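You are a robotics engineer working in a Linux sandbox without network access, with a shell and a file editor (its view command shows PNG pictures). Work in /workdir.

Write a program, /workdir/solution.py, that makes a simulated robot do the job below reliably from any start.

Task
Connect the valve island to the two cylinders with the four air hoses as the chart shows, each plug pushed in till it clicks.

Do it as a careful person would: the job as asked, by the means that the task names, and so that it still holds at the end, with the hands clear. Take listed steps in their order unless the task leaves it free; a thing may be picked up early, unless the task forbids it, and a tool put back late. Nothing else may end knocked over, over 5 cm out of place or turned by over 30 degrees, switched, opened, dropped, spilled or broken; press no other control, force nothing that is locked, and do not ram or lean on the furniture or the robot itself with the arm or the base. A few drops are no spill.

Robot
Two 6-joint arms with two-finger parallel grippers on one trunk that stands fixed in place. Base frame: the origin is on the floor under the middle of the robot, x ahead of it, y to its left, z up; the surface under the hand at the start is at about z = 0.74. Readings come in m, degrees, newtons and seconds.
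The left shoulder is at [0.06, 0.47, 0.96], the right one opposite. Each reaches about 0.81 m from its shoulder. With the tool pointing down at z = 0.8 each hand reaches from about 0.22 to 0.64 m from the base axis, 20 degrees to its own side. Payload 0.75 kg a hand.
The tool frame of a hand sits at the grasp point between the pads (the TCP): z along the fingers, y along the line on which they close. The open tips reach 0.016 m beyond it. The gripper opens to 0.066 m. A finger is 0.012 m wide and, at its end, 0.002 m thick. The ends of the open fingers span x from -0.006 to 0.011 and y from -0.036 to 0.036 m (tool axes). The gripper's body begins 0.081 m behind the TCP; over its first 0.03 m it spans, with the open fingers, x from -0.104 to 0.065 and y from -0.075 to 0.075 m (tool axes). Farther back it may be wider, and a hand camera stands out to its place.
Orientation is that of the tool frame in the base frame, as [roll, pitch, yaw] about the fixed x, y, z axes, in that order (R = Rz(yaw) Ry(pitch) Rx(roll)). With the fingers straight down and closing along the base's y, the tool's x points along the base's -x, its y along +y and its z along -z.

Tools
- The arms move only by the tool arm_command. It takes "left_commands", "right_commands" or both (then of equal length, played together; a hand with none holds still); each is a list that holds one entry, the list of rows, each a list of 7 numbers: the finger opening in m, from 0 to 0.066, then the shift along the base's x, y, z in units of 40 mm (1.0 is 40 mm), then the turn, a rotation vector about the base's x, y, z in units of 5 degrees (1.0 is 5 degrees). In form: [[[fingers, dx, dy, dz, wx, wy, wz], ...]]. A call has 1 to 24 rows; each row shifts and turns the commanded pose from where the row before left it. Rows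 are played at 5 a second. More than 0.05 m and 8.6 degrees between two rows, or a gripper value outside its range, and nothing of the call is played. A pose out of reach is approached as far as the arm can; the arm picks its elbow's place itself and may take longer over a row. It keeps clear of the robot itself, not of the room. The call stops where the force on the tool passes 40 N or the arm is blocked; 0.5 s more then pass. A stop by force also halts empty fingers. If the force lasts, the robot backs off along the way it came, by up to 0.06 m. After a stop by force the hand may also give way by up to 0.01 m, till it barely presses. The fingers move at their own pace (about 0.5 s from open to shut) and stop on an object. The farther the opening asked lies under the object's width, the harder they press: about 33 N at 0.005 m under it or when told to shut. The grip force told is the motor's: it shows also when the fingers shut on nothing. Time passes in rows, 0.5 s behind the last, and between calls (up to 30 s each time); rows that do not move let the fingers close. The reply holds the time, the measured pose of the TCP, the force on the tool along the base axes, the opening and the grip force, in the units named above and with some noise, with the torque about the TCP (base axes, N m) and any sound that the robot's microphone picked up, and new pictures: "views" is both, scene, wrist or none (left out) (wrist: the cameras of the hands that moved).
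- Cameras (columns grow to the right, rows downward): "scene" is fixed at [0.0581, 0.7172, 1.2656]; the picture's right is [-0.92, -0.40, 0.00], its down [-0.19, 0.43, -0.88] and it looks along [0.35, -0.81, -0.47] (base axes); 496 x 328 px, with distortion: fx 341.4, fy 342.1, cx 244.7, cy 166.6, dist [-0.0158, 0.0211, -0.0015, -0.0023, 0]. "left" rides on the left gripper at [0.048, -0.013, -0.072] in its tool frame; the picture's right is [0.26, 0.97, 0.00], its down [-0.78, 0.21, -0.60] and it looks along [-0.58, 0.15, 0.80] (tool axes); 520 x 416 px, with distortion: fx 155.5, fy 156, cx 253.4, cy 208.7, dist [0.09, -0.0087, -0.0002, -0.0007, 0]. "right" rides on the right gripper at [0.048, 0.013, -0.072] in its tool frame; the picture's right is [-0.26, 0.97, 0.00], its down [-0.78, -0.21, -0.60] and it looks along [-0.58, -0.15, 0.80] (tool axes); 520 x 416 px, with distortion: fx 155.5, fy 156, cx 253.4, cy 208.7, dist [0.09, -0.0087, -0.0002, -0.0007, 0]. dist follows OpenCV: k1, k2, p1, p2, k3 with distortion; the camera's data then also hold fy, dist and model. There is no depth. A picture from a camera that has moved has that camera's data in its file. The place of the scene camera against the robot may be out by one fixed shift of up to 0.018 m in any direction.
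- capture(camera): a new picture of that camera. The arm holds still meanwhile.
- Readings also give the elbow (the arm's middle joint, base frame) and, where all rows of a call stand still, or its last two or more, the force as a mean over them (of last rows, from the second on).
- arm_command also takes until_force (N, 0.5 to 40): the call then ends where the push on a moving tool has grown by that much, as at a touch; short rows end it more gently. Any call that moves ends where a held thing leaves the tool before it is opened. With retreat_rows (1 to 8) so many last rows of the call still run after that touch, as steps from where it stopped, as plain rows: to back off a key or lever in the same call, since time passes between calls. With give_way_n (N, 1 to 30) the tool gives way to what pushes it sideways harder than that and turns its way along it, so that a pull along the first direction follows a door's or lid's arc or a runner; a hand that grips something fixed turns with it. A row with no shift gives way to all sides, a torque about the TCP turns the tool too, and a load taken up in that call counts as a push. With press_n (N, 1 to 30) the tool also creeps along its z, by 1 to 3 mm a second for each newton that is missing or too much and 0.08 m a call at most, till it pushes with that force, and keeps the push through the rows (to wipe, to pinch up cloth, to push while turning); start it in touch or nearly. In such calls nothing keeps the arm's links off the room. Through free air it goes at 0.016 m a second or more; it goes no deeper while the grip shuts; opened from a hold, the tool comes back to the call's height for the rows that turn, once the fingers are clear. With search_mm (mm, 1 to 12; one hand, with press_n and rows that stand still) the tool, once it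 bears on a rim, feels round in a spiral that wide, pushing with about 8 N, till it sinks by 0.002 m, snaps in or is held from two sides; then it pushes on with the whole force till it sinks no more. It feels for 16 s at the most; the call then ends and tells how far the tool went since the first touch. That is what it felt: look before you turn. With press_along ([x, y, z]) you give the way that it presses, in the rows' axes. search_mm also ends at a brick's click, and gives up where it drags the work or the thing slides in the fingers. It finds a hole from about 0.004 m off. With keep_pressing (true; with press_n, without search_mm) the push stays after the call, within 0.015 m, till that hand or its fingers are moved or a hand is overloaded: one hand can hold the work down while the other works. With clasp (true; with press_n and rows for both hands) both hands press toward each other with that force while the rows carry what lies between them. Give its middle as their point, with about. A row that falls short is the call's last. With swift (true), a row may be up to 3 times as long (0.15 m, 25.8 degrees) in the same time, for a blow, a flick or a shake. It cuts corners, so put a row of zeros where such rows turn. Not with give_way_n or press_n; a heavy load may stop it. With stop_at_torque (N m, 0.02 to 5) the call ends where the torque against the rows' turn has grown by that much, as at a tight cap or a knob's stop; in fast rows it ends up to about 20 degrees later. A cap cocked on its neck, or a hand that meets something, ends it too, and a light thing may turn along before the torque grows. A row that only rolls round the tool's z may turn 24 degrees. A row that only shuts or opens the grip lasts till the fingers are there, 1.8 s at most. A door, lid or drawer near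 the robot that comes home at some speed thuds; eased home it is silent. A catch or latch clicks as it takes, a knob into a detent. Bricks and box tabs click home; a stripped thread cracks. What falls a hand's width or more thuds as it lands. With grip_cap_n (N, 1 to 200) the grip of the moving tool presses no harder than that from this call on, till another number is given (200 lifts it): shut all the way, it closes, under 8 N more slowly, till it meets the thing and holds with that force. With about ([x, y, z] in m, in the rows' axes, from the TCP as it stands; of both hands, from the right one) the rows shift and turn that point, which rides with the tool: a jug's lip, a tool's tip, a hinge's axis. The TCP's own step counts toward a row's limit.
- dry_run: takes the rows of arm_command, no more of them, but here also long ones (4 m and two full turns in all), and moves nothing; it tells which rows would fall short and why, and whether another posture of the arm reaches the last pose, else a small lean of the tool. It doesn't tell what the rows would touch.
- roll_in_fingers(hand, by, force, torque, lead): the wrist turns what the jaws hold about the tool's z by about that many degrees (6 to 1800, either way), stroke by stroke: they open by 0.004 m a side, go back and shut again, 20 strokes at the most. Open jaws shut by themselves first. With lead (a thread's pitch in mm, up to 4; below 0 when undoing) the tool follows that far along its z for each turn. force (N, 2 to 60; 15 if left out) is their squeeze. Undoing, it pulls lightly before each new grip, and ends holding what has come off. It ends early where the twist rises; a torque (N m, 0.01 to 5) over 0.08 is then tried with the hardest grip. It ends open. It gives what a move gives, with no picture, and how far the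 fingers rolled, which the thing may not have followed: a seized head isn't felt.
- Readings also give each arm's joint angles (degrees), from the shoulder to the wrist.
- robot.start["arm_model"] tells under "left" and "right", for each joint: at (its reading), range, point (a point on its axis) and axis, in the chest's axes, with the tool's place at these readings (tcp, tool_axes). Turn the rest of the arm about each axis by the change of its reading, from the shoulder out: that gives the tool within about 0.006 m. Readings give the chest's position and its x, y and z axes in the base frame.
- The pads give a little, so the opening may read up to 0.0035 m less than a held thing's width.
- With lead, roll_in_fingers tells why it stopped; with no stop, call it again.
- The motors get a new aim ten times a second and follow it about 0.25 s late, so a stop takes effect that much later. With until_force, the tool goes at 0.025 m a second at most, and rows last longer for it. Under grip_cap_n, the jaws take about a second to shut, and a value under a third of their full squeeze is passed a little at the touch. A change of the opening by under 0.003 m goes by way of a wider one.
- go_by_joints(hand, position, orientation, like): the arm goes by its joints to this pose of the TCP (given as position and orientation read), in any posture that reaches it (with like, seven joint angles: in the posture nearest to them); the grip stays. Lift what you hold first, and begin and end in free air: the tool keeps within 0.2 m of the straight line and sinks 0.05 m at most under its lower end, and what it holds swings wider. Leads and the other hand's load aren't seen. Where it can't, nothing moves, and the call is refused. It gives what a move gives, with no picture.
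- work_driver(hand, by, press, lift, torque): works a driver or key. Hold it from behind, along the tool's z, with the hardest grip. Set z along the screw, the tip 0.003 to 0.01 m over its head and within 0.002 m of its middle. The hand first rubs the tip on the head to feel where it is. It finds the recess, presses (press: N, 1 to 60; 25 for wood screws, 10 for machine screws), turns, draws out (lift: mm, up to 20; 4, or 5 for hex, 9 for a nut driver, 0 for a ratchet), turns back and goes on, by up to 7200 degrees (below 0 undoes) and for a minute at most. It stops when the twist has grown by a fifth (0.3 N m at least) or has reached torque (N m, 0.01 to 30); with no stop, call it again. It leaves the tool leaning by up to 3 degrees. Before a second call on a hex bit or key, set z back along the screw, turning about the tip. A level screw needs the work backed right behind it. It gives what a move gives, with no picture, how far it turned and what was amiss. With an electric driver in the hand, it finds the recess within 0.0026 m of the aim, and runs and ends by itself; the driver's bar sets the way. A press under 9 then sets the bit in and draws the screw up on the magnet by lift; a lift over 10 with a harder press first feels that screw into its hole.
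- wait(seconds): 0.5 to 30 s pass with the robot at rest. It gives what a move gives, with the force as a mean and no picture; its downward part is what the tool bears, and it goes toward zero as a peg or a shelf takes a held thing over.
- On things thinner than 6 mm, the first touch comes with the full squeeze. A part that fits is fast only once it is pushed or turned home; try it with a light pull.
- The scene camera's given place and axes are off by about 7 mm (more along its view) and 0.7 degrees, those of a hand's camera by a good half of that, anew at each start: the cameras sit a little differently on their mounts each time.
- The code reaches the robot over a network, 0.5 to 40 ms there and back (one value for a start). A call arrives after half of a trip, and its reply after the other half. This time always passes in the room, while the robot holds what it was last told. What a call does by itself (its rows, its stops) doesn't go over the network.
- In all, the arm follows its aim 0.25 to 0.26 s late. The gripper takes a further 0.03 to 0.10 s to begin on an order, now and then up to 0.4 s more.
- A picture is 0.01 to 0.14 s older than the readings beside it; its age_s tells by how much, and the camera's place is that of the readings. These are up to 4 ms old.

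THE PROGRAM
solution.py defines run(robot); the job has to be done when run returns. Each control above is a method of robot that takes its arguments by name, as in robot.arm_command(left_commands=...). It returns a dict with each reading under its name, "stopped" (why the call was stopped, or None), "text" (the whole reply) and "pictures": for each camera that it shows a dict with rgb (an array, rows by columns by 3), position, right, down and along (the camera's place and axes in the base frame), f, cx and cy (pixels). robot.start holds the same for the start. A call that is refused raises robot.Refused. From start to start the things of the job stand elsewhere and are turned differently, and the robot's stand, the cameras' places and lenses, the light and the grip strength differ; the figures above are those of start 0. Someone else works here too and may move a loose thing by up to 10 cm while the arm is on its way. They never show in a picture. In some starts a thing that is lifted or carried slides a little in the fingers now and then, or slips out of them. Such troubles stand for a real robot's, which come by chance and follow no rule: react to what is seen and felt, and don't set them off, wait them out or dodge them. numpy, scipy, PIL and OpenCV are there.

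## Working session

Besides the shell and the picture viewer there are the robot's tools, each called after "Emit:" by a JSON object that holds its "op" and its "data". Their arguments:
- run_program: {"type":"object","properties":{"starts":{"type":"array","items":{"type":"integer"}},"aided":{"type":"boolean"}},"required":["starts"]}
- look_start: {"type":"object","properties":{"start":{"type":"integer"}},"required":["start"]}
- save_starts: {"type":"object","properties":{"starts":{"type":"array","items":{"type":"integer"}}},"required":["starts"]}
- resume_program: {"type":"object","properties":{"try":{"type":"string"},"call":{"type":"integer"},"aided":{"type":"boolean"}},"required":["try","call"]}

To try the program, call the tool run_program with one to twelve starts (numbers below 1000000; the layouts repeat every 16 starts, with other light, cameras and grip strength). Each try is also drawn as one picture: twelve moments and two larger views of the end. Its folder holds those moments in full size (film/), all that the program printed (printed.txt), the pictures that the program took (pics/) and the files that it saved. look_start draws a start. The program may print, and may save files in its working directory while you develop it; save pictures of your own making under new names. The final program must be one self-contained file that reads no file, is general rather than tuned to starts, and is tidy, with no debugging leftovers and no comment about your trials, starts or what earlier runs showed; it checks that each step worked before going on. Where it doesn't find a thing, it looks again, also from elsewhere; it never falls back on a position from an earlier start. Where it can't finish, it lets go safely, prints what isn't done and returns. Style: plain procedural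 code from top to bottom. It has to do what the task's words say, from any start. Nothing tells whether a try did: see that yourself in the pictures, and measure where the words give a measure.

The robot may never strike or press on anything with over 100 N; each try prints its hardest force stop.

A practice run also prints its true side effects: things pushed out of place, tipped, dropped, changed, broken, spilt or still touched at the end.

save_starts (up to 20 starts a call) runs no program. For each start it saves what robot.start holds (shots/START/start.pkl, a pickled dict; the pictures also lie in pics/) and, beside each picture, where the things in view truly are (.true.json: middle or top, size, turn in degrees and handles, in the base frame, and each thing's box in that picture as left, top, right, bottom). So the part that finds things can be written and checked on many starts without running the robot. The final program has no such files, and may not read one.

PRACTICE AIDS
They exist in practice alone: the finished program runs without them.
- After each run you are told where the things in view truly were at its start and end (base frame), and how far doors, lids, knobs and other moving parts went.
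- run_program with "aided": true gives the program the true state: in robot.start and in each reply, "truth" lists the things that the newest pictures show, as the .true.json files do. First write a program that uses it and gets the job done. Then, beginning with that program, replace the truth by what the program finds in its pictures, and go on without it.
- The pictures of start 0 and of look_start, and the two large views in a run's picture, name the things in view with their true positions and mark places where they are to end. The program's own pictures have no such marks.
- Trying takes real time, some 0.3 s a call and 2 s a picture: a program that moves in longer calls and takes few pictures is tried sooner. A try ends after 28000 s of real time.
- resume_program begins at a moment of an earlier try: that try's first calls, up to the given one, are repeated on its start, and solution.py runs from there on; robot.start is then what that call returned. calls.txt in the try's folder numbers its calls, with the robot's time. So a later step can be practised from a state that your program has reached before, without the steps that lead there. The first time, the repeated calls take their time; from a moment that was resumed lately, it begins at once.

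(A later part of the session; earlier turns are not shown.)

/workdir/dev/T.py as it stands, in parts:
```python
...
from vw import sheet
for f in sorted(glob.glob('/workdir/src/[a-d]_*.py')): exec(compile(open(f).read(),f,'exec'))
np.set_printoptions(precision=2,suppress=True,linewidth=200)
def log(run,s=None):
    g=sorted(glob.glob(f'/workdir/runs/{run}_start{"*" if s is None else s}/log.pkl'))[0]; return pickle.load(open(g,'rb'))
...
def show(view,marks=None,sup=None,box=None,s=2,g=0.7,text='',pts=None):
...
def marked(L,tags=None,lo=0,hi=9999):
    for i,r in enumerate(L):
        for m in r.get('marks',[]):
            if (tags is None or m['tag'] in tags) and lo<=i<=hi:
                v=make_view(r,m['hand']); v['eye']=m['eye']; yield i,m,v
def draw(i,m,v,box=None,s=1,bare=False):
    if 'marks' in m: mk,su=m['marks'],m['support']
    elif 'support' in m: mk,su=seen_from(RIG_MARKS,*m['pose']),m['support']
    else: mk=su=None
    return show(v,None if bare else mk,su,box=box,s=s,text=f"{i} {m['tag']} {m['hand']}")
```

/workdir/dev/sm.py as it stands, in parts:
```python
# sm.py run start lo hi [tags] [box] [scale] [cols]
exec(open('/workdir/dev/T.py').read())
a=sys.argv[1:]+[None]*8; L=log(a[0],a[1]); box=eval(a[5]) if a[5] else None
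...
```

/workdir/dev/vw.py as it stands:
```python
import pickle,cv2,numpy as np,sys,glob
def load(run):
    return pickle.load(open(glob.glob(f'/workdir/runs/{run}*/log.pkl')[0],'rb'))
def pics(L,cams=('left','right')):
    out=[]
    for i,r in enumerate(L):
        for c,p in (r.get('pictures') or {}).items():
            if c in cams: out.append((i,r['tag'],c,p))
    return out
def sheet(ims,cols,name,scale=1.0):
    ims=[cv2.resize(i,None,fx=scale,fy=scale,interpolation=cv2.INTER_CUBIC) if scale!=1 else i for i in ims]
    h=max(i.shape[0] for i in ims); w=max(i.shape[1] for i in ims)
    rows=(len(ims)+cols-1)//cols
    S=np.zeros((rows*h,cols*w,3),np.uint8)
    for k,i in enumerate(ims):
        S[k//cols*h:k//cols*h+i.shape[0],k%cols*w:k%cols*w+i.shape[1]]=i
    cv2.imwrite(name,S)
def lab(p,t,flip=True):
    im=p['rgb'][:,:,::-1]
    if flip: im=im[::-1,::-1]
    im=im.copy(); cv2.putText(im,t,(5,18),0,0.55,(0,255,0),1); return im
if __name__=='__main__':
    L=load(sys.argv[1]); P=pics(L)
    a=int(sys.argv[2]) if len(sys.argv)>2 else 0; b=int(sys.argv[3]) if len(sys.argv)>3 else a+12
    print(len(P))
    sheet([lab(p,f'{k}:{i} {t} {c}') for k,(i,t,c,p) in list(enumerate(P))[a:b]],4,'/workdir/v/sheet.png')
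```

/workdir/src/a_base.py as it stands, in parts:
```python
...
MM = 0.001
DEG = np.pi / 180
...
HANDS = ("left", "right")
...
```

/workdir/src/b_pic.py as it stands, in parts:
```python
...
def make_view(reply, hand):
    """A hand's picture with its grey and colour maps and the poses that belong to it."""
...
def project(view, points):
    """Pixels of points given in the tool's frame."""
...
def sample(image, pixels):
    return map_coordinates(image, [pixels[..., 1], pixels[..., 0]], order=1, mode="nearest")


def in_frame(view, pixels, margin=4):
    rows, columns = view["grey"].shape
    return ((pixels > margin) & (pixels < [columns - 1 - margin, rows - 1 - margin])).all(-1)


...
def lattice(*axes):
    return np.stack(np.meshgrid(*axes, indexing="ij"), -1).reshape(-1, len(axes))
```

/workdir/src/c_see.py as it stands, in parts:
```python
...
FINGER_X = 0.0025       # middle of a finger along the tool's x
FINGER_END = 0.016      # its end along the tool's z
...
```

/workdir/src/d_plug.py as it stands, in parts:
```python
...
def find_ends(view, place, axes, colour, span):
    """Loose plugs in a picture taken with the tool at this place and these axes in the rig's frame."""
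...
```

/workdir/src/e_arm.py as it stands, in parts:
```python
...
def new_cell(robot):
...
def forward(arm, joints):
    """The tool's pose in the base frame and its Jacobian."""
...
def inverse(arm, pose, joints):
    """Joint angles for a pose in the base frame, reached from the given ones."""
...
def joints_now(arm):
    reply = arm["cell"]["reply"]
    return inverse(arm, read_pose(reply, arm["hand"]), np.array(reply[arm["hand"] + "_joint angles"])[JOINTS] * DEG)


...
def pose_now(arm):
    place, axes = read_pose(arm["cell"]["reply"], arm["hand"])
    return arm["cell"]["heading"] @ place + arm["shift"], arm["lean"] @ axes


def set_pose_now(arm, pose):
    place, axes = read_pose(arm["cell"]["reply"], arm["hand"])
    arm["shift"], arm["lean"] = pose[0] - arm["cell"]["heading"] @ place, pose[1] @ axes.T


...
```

View /workdir/v/a.png

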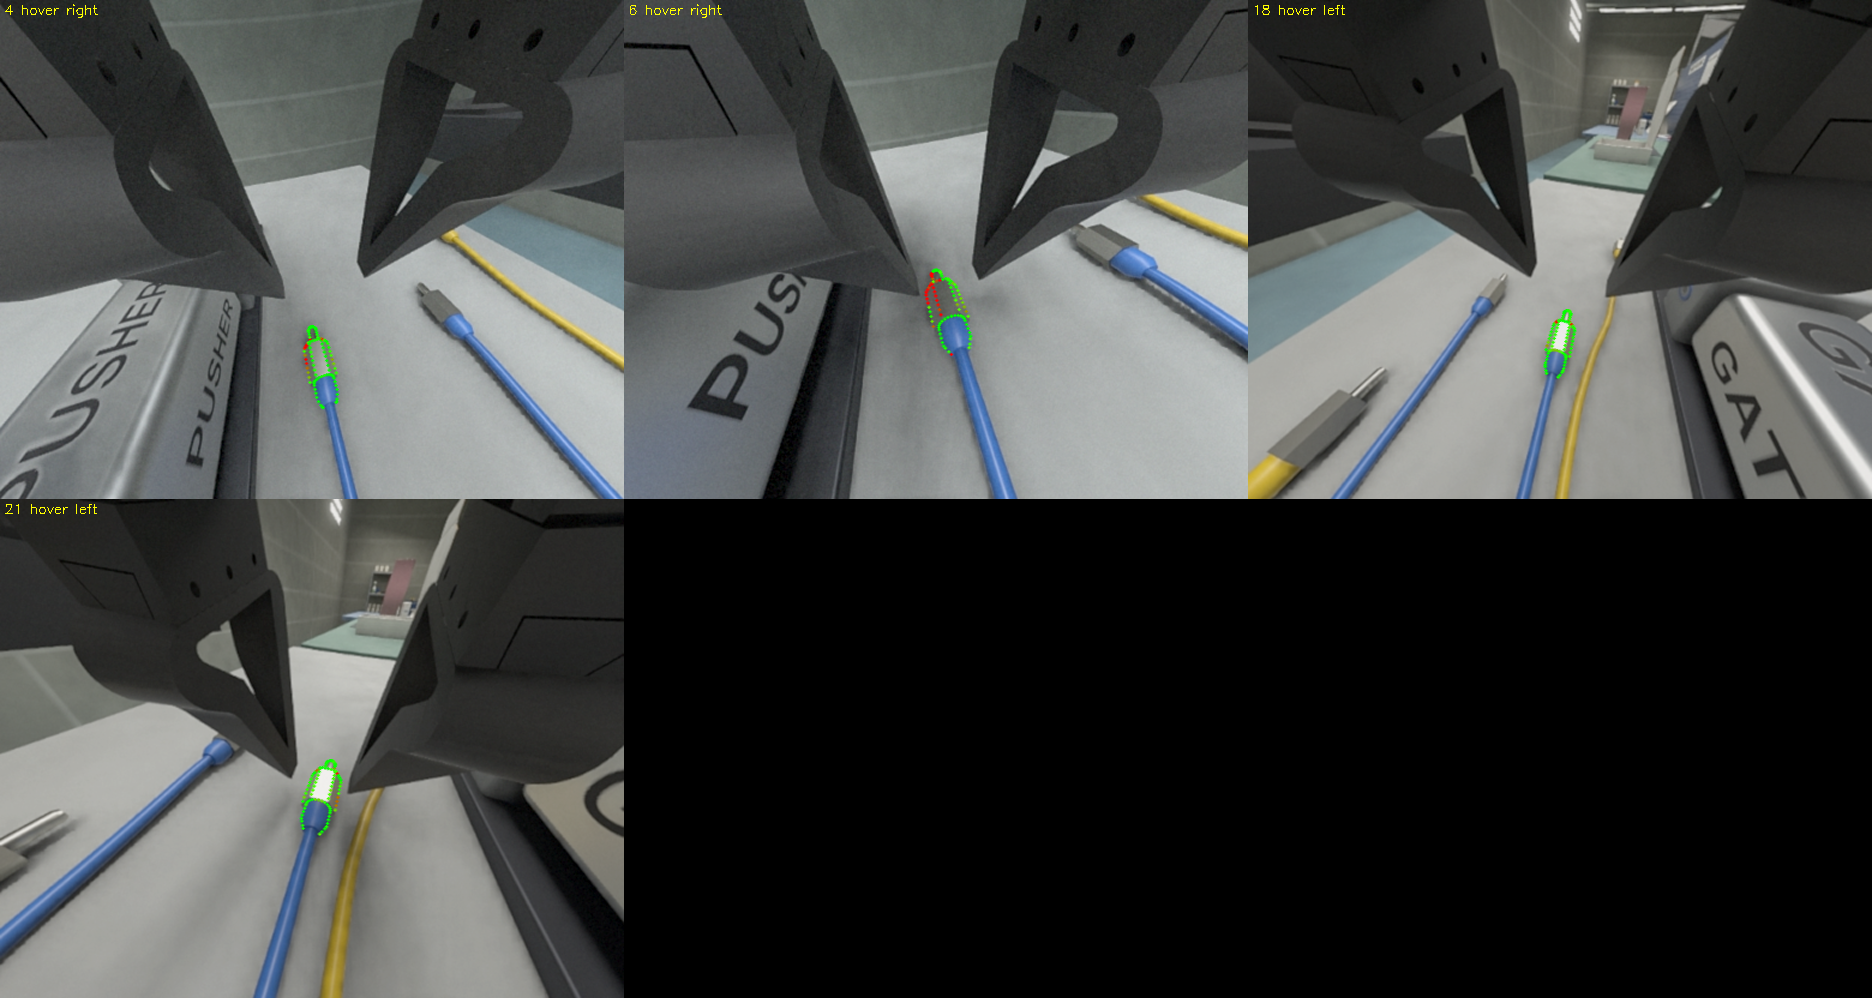

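```bash
cd /workdir; sed -i 's/src\/\[a-d\]_/src\/[a-z]_/' dev/T.py; python - <<'E'
import re
s=open('/workdir/dev/T.py').read()
s=s.replace("exec(compile(open(f).read(),f,'exec'))","exec(compile(''.join(l if not l.rstrip().endswith('#DBG') else '\\n' for l in open(f)),f,'exec'))")
s+='''
class FakeRobot: pass
def fake(L,i=0):
    r=FakeRobot(); r.start=L[0]; c=new_cell(r); c['reply']=L[i]; return c
'''
open('/workdir/dev/T.py','w').write(s)
E
cat > dev/k1.py <<'E'
exec(open('/workdir/dev/T.py').read())
for s in (0,8):
  L=log('017',s); c=fake(L)
  for h in HANDS:
    rows=[]
    for i,r in enumerate(L[1:],1):
        c['reply']=r; a=c[h]; q=joints_now(a); qa=inverse(a,r['aims'][h],q); J=forward(a,q)[1]
        tau=-J.T@np.r_[r[h+'_contact_force'],r[h+'_moment']]
        rows.append(np.r_[i,bool(r['stopped']),qa-q,tau,q])
    R=np.array(rows); D=np.diff(R,axis=0); ok=(R[1:,1]==0)&(R[:-1,1]==0)&(np.abs(D[:,14:]).max(1)<3*DEG)&(np.abs(D[:,2:8]).max(1)>0.3*DEG)
    out=[]
    for j in range(6):
        x,y=D[ok,2+j],D[ok,8+j]; k=x@y/(x@x); out.append((round(k,1),round(np.corrcoef(x,y)[0,1],2)))
    A=np.linalg.lstsq(D[ok,2:8],D[ok,8:14],rcond=None)[0].T
    print(s,h,ok.sum(),np.array(out).T)
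print(A)
E
python dev/k1.py; cut -c1-170 runs/017_start0/trace.txt | sed -n '6,200p'
```

```text
0 left 12 [[ 64.    64.4  235.3   61.9   90.2    8.6 ]
 [  0.97   0.59   0.96   0.88   0.5    0.77]]
0 right 57 [[ 75.3   11.7  272.    51.4   42.4    8.9 ]
 [  0.94   0.1    0.81   0.84   0.12   0.78]]
8 left 13 [[ 65.4   73.4  268.    33.5   50.4    6.2 ]
 [  0.96   0.51   0.97   0.74   0.25   0.61]]
8 right 47 [[ 65.4   43.7  175.7   19.5  -57.3    1.4 ]
 [  0.69   0.48   0.69   0.26  -0.22   0.12]]
[[  55.92   33.47    3.82   25.18   21.71   21.58]
 [  17.4    51.7    -7.84   42.61 -109.97   51.69]
 [  32.51 -106.19   23.51  -32.92  -13.85  -40.71]
 [  15.41  -10.76   -7.15   15.43    1.     16.57]
 [  10.25  -86.38   41.87  -35.72   43.16  -45.07]
 [  -1.47   -0.73   -3.12   11.23   -1.86   11.84]]
[4] left take blue [-43.3 235.3   7.8] 89.7 free [30. 30.]
[6]   closer [-1.9 -1.4 -0.7] 90.1 2.53
[9]   down [ 0.4  0.7 -1.2]
[10]   width 0.0164
[15] right ends [('b', -101, -365, -94, 2.8, [30, 30]), ('b', -53, -328, -90, 2.7, [30, 30]), ('y', -212, -274, -86, 2.7, [30, 30]), ('y', -251, -181, -136, 2.4, [30, 30]
[15] pull 0 0 1
[18] right ends [('b', -55, -298, -89, 2.8, [30, 30]), ('b', -101, -366, -95, 2.8, [30, 30]), ('y', -213, -275, -86, 2.6, [30, 30]), ('y', -251, -180, -141, 1.8, [30, 30]
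[18] pull 0.03 1 1
[20] right take blue [-104.  -372.3    7.7] -93.7 free [30. 30.]
[24]   closer [-1.1 -3.8  1.3] -95.8 2.43
[28]   down [-1.1 -1.8  2.6]
[29]   width 0.0165
[33] left GATE OUT held [ 1.1  0.2 11.4] tilt 13.7 yaw 0.4 roll 6 boot 0.73 metal 0.75 tip 0.98 w 16.4
[36]   rig [-0.9 -0.7  0.5] [-0.5  0.  -0.4] [0.9 0.7]
[38]   rig [-0.2 -0.1 -0. ] [-0.  -0.2 -0. ] [0.9 0.7]
[38]   seen [-8.   0.6 -0.8] TRUE [457.   1.   0.] yaw 0 pitch 0
[39]   ready [-4.8  0.  -0.5]
[40]    touch [ 1.6  0.2 -0.2]
[41]    push 5 [ 5.  -0.1 -0.5] [-8.2, 2.6, 1.5] 0.0164 False 
[42]    push 8 [ 7.9  0.1 -0.2] [-10.7, 2.2, -0.7] 0.0162 False TRUE [473.   -0.4   0.6] yaw -1 pitch -1
[43]    push 11 [10.1  0.  -0.4] [-21.1, 7.2, 2.0] 0.0162 False 
[44]    push 14 [13.   0.4 -0.1] [-20.1, 3.6, -0.7] 0.0162 True 
[44] RESULT GATE OUT True
[50] right 2A held [ 5.3 -0.2  8.4] tilt 14.5 yaw -0.4 roll 30 boot 0.55 metal 0.69 tip 0.94 w 14.4
[52]   rig [-4.5 -0.6  0.9] [-6.2 -0.1 -5.6] [1. 0.]
[54]   rig [ 0.   0.6 -0.1] [-0.   0.2  0.8] [1.  0.1]
[54]   seen [-6.8  1.6 -1.1] TRUE [460.9   2.7  -4.2] yaw 4 pitch 2
[57]   ready [-4.3 -0.5 -0.5]
[58]    touch [-2.4  1.6  0.4]
[59]    push 5 [-2.3  1.7  0.6] [2.4, 9.1, -4.2] 0.0144 False 
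[60]    push 8 [-2.1  1.3  0.9] [-6.4, 3.9, -6.8] 0.0144 False TRUE [464.9   2.3  -1.7] yaw 3 pitch 3
[62] right 2A held [5.5 0.1 8.6] tilt 13.1 yaw -1.2 roll 33 boot 0.59 metal 0.65 tip 0.88 w 14.4
[64]   rig [-0.3  0.   0. ] [0.8 0.1 0.3] [1. 0.]
[66]   rig [0.3 0.5 0. ] [-0.1 -0.2  0.3] [1.  0.1]
[66]   seen [-7.8 -0.3 -0.3] TRUE [459.9   0.3  -3.3] yaw 3 pitch 4
[68]   ready [-3.4  0.4  0.2]
[69]    touch [-2.8  2.5 -1.3]
[70]    push 5 [-2.6  2.5 -1.4] [2.9, 12.1, -3.2] 0.0144 False 
[71]    push 8 [-2.3  1.4 -1. ] [-2.0, 10.1, -5.0] 0.0144 False TRUE [464.9   1.3  -2.9] yaw 3 pitch 5
[73] right 2A held [6.5 0.  8.5] tilt 9.8 yaw -1.3 roll 30 boot 0.53 metal 0.66 tip 0.61 w 14.4
[76]   rig [-3.  11.8 -0.3] [ 1.6 -2.   1.1] [1. 0.]
[82]   rig [ 0.7 -0.1  0.3] [-0.4 -0.8  0.2] [1. 0.]
[82]   seen [-6.6 -0.6  1.7] TRUE [464.9 -13.6  -0.3] yaw 1 pitch 4
[87]   ready [-6.2  1.9 -0.8]
[88]    touch [-6.1  3.4 -2.1]
[89]    push 5 [-5.9  3.6 -3.6] [2.2, 12.8, -5.6] 0.0144 False 
[90]    push 8 [-5.9  3.2 -3.3] [-5.2, 7.6, -6.7] 0.0144 False TRUE [464.9 -10.2  -5.3] yaw 2 pitch 4
[92] right 2A held [ 5.5 -0.2 10.3] tilt 4.2 yaw -0.1 roll -4 boot 0.80 metal 0.56 tip 0.94 w 14.4
[95]   rig [-1.  -0.  -0.2] [ 0.1 -0.1 -0.1] [1. 0.]
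[97]   rig [ 0.5 -0.1  0.2] [-0.2 -0.5  0.1] [1. 0.]
[97]   seen [-8.3  0.1  0.2] TRUE [462.  -12.7  -6.8] yaw 3 pitch -2
[102]   ready [-8.   3.6 -0. ]
[103]    touch [-8.1  3.6 -0.2]
[104]    push 5 [-8.   3.8 -0. ] [-3.8, 12.0, 2.2] 0.0144 False 
[105]    push 8 [-7.8  3.9 -0.1] [-21.3, -3.9, 6.0] 0.0144 False TRUE [461.9  -9.3  -6.8] yaw 4 pitch -2
[107] right 2A held [ 5.4 -0.3 10.2] tilt 4.1 yaw -0.3 roll 31 boot 0.85 metal 0.70 tip 0.94 w 14.4
[110]   rig [-0.6 -0.  -0. ] [ 0.1  0.1 -0.1] [1. 0.]
[112]   rig [ 0.2 -0.   0.2] [-0.1 -0.2  0.1] [1. 0.]
[112]   seen [-8.8 -0.7  0.1] TRUE [461.9 -12.3  -6.3] yaw 4 pitch -3
[117]   ready [-8.8  2.7 -0.6]
[118] stopped: stopped in row 6 (right hand): the force on the tool passed its limit at 40 N (the readings are from after the stop); the commanded pose is now the measure
[118]    touch [-9.3  3.8 -1. ]
[119]    push 5 [-9.6  2.4 -2. ] [2.4, 11.1, -4.5] 0.0144 False 
[120]    push 8 [-8.4  1.9 -1. ] [-4.5, 7.4, -4.7] 0.0144 False TRUE [461.9  -9.3  -6.8] yaw 4 pitch -2
[122] right 2A held [ 5.3 -0.3 10.3] tilt 4.2 yaw -0.2 roll 31 boot 0.89 metal 0.74 tip 0.92 w 14.4
[125]   rig [-0.8 -0.  -0.2] [ 0.2 -0.1 -0.1] [1. 0.]
[131]   rig [ 0.5 -0.   0.2] [-0.1 -0.4  0.2] [1. 0.]
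[131]   seen [-8.5  2.5 -0.2] TRUE [462.9 -11.7  -6.3] yaw 3 pitch -3
[136]   ready [-7.9  3.5 -0.8]
[137]    touch [-8.3  3.7 -1.5]
[138]    push 5 [-7.8  4.  -1.1] [-2.2, 10.0, 2.4] 0.0144 False 
[139]    push 8 [-8.   4.1 -1.2] [-6.2, 10.7, -1.5] 0.0144 False TRUE [463.  -11.2  -7.3] yaw 2 pitch -3
[140] RESULT 2A False
[147] left ends [('b', -135, 352, 93, 2.7, [30, 8]), ('y', -113, 373, 74, 2.7, [30, 30]), ('y', -75, 287, 71, 2.6, [30, 30]), ('y', -143, 99, 91, 2.0, [14, 9]), ('y', -17
[147] right ends [('y', -212, -274, -86, 2.8, [30, 30]), ('b', -60, -258, -56, 2.6, [30, 30]), ('b', -59, -180, -46, 2.6, [30, 30]), ('y', -228, -191, -116, 1.6, [9, 30])
[148] left take yellow [-76.8 279.4   7.6] 76.4 free [30. 30.]
[150] not seen from close
[151] FAILED yellow ('1B', 'PUSHER IN')
```

```bash
cd /workdir; python - <<'E'
exec(open('/workdir/dev/T.py').read())
L=log('017',0); ims=[draw(i,m,v,s=1.2) for i,m,v in marked(L,None,19,19)]+[draw(i,m,v,s=1.2) for i,m,v in marked(L,['rig'],36,52)]
ims+= [show(make_view(L[150],'left'),s=1.2),show(make_view(log('017',8)[139],'left'),s=1.2)]
sheet(ims,3,'v/a.png')
E
```

```text
(no output)
```

View /workdir/v/a.png

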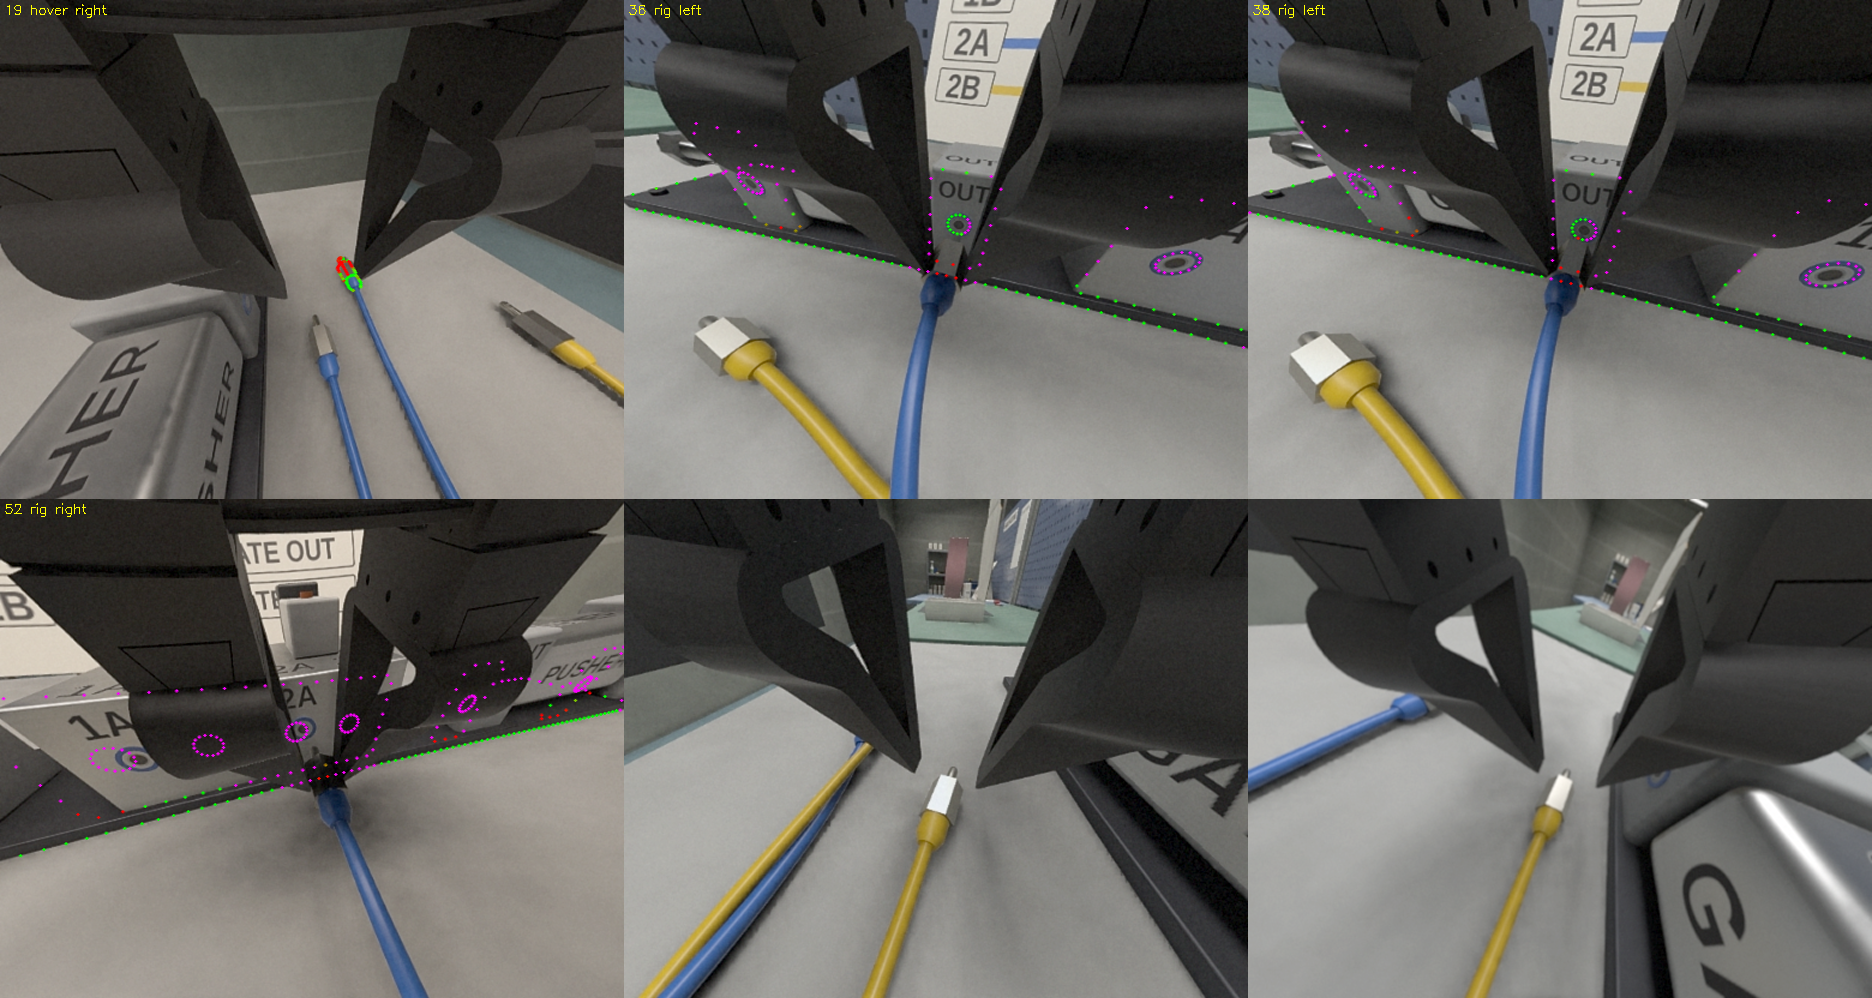

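```bash
cd /workdir; cat > dev/t10.py <<'E'
exec(open('/workdir/dev/T.py').read())
def case(s,i,h,j,col):
    L=log('017',s); m=[m for _,m,v in marked(L,None,j,j)][0]; c=fake(L,j); a=c[h]; set_pose_now(a,m['now']); c['reply']=L[i]
    v=make_view(L[i],h); v['eye']=m['eye']; p=pose_now(a)
    E=find_ends(v,*p,col,0.16); print(s,i,[(e['at']*1000,round(e['shape'],2),round(e['boot'],2),round(e['metal'],2)) for e in E])
    return v,E
ims=[]
for a in ((0,19,'right',19,'blue'),(0,150,'left',148,'yellow'),(8,139,'left',137,'yellow')):
    v,E=case(*a); im=show(v,np.vstack([e['marks'] for e in E]) if E else None,np.concatenate([e['support'] for e in E]) if E else None,box=(200,180,320,340),s=4)
    ims+=[im,cv2.resize(np.dstack([np.clip(v[a[4]][::-1,::-1][180:340,200:320]*800,0,255).astype(np.uint8)]*3),None,fx=4,fy=4)]
sheet(ims,4,'v/a.png')
E
python dev/t10.py
```

```text
0 19 [(array([ -58.29, -306.97,    7.82]), np.float32(1.0), np.float64(0.92), np.float64(0.19)), (array([-102.13, -375.89,    7.71]), np.float32(0.73), np.float64(0.87), np.float64(0.22))]
0 150 [(array([-75.87, 278.64,   7.92]), np.float32(1.0), np.float64(0.38), np.float64(0.17))]
8 139 [(array([-35.03, 320.23,   7.68]), np.float32(1.0), np.float64(0.75), np.float64(0.19))]
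```

View /workdir/v/a.png

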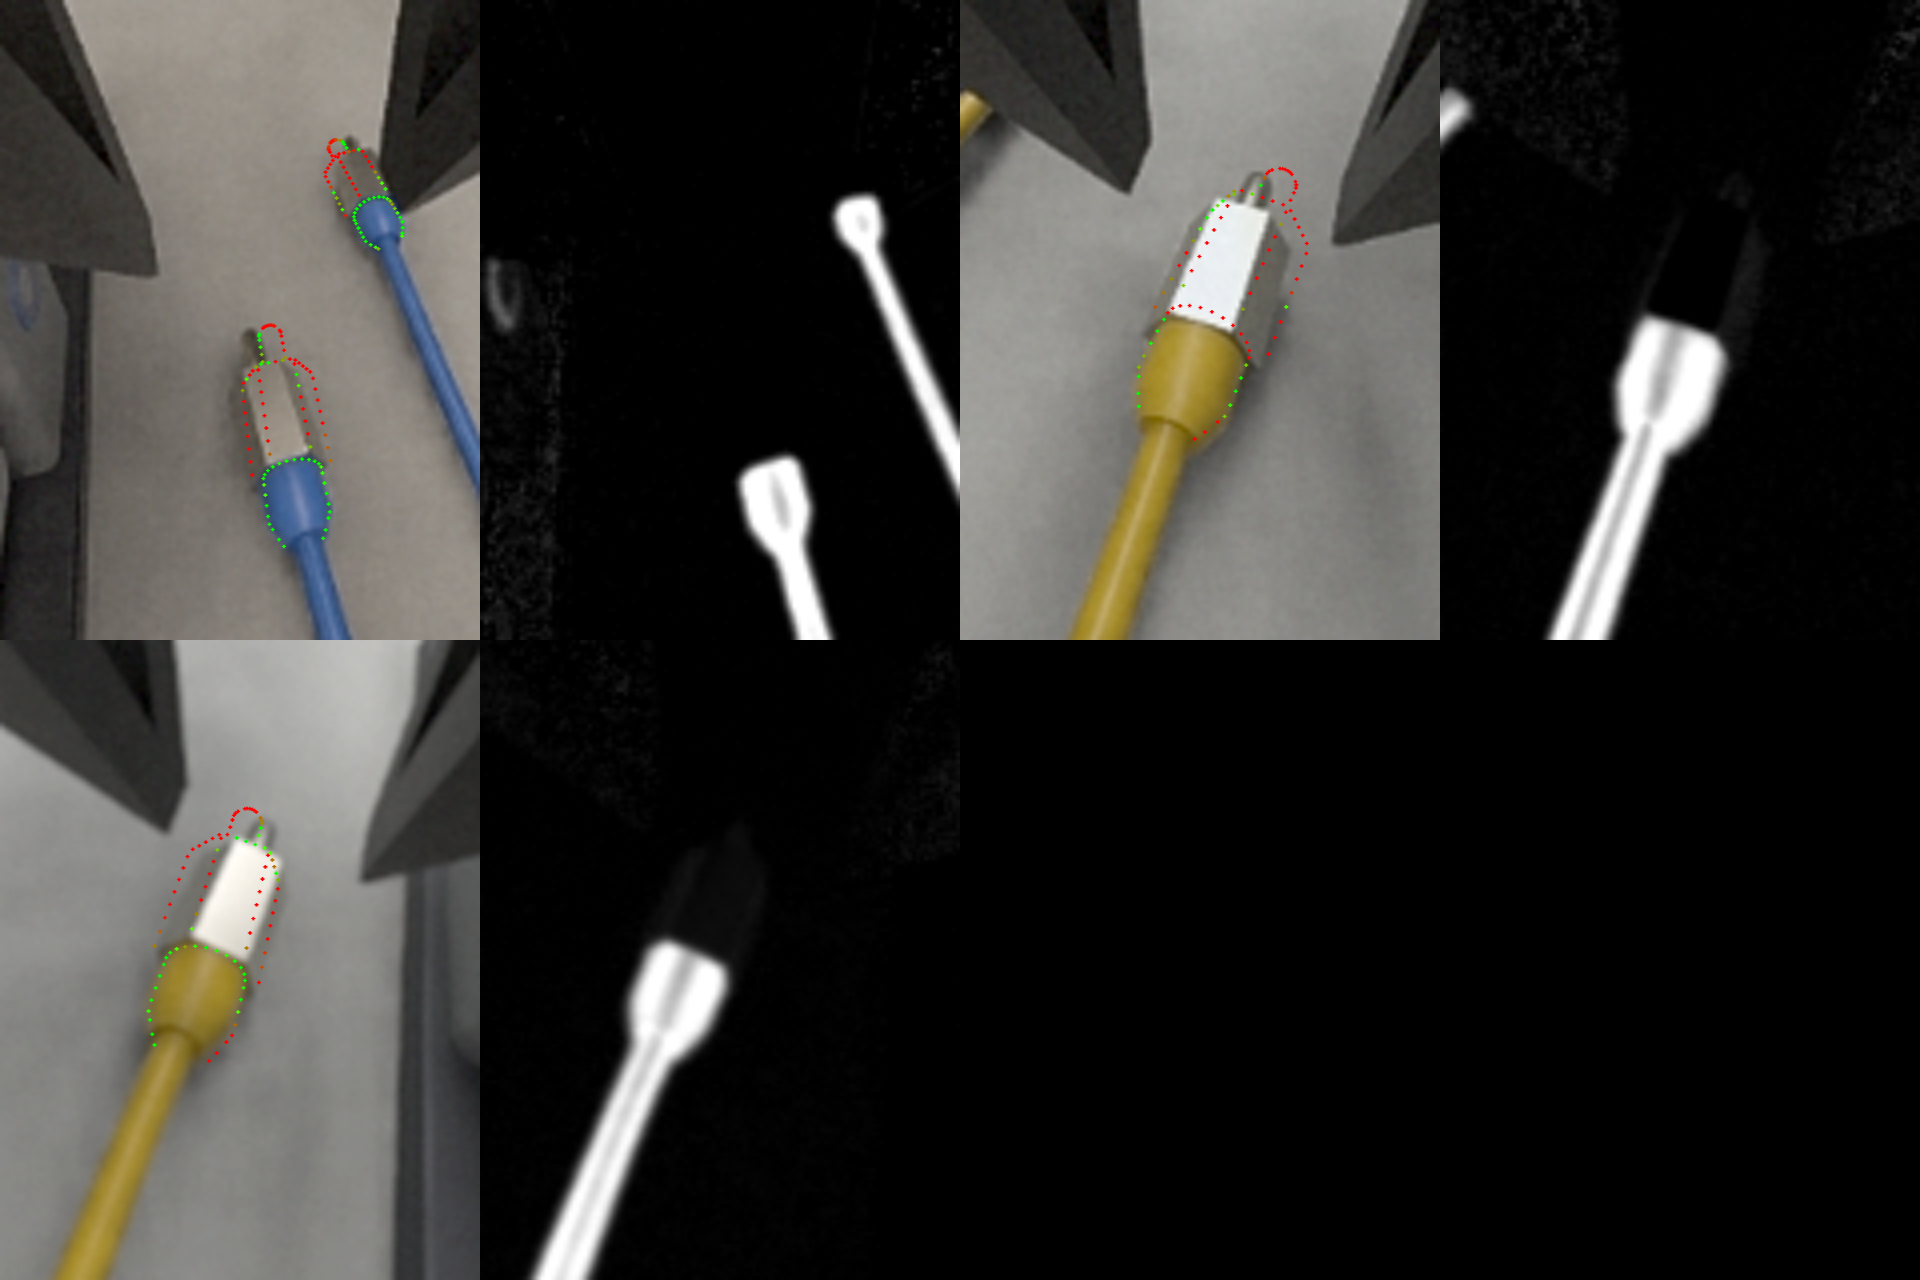

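```bash
cd /workdir; cat > dev/carve.py <<'E'
exec(open('/workdir/dev/T.py').read())
xs=np.arange(-40,45,1.)*MM; os_=np.arange(-6,60,1.)*MM; hs=np.array([5,10,15,20,25,30,35,40,45,50,55,60,65,70,75,80])*MM
G=lattice(hs,xs,os_); cnt=np.zeros(len(G)); tot=np.zeros(len(G))
for s in (0,2,8):
    L=log('017',s); eye={m['hand']:m['eye'] for _,m,_ in marked(L)}
    for r in L:
        for h in HANDS:
            if h in (r.get('pictures') or {}) and h in eye:
                v=make_view(r,h); v['eye']=eye[h]; w=v['opening']; w=w+(0.0 if w>0.02 else 0.0)
                free=(v['grey']>125).astype(np.float32)
                for k in (1,-1):
                    P=np.c_[FINGER_X+G[:,1],k*(w/2+G[:,2]),FINGER_END-G[:,0]]; px=project(v,P); ok=in_frame(v,px,1)&(((P-v['eye'])@v['axes'])[:,2]>0.005)
                    cnt+=ok*sample(free,px); tot+=ok
V=(cnt<1.5).reshape(len(hs),len(xs),len(os_)); ims=[]
for h,m in zip(hs,V):
    im=cv2.resize((m*255).astype(np.uint8),None,fx=4,fy=4,interpolation=0); im=np.dstack([im]*3)
    for t in range(0,85,10): cv2.line(im,(0,t*4),(264,t*4),(0,0,255) if t==40 else (128,90,0),1)
    for t in range(6,66,10): cv2.line(im,(t*4,0),(t*4,340),(0,0,255) if t==6 else (128,90,0),1)
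    cv2.putText(im,'h %d'%round(h/MM),(150,14),0,.5,(0,255,0),1); ims.append(im)
sheet(ims,6,'v/a.png')
E
python dev/carve.py
```

```text
(no output)
```

View /workdir/v/a.png

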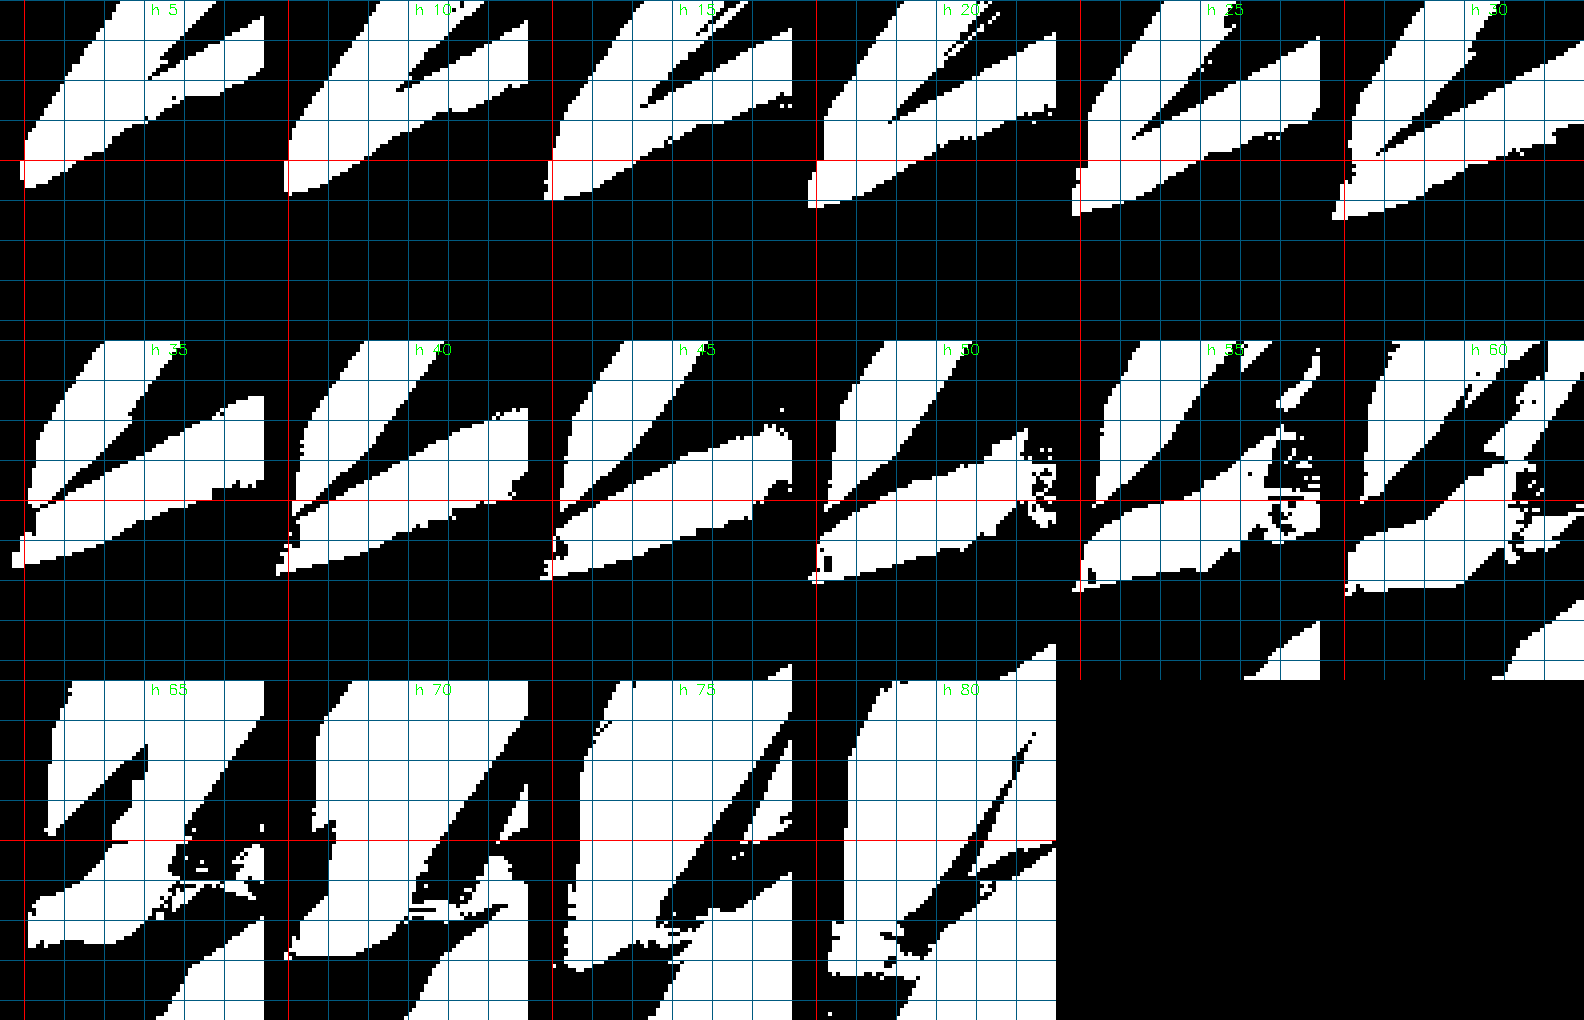

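```bash
cd /workdir; cat > dev/carve2.py <<'E'
exec(open('/workdir/dev/T.py').read())
rng=np.random.default_rng(0); V=[]
for s in (0,2,8):
    L=log('017',s); eye={m['hand']:m['eye'] for _,m,_ in marked(L)}
    for r in L:
        for h in HANDS:
            if h in (r.get('pictures') or {}) and h in eye:
                v=make_view(r,h); v['eye']=eye[h]; v['gain']=np.clip((70-v['grey'][::2,::2])/20,-2,1); V.append({k:v[k] for k in ('eye','axes','lens','opening','gain')})
V=[V[i] for i in rng.permutation(len(V))[:48]]; print(sorted(round(v['opening']*1000) for v in V))
# h, front, rear, inner, outer
P0=np.array([[0,-5,5,0,1],[36,-12.3,12.3,0,16],[50,-15,22,0,20],[64,-18,26,0,22],[95,-22,24,2,26]],float)
def mask(v,P,s=2):
    im=np.zeros((416//s,520//s),np.uint8); S=np.array([np.interp(np.arange(0,len(P)-.99,.5),np.arange(len(P)),c) for c in P.T]).T*MM
    for k in (1,-1):
        pts=np.array([[(FINGER_X+x,k*(v['opening']/2+o),FINGER_END-h) for x in (f,(f+r)/2,r) for o in (i,(i+u)/2,u)] for h,f,r,i,u in S])
        px=project(v,pts)/s*16
        for a in range(len(S)-1): cv2.fillConvexPoly(im,cv2.convexHull(px[a:a+2].reshape(-1,2).astype(np.int32)),1,8,4)
    return im
def sc(P): return sum((mask(v,P)*v['gain'])[50:].sum() for v in V)/len(V)
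free=[(1,0),(1,2),(1,4),(2,0),(2,2),(2,4),(3,0),(3,2),(3,4),(4,2),(4,4),(3,3),(4,3),(2,3),(2,1),(3,1)]
P=P0.copy(); best=sc(P)
for st in (2,2,1,1,.5):
    for f in free:
        for d in (st,-st):
            for _ in range(3):
                Q=P.copy(); Q[f]+=d; s=sc(Q)
                if s>best: best,P=s,Q
                else: break
print(best); print(P)
ims=[]
for v in sorted(V,key=lambda v:v['opening'])[::8]:
    im=np.ascontiguousarray(v['lens']['rgb'][:,:,::-1]); im=(255*(im/255)**.7).astype(np.uint8); cs,_=cv2.findContours(mask(v,P,1),cv2.RETR_LIST,1); cv2.drawContours(im,cs,-1,(0,255,0),1); ims.append(im[::-1,::-1])
sheet(ims,3,'v/a.png',1.2)
E
time python dev/carve2.py
```

```text
[14, 14, 14, 14, 14, 14, 14, 14, 14, 14, 14, 14, 15, 15, 15, 15, 15, 16, 16, 16, 16, 16, 16, 16, 16, 26, 30, 30, 30, 30, 30, 40, 66, 66, 66, 66, 66, 66, 66, 66, 66, 66, 66, 66, 66, 66, 66, 66]
16230.633
[[  0.   -5.    5.    0.    1. ]
 [ 39.  -12.3  12.3   0.   18. ]
 [ 56.  -23.   18.    5.5  21. ]
 [ 67.5 -28.5  28.    7.   22.5]
 [ 95.  -22.   12.5  10.   25.5]]
real	0m5.827s
user	0m5.883s
sys	0m0.152s
```

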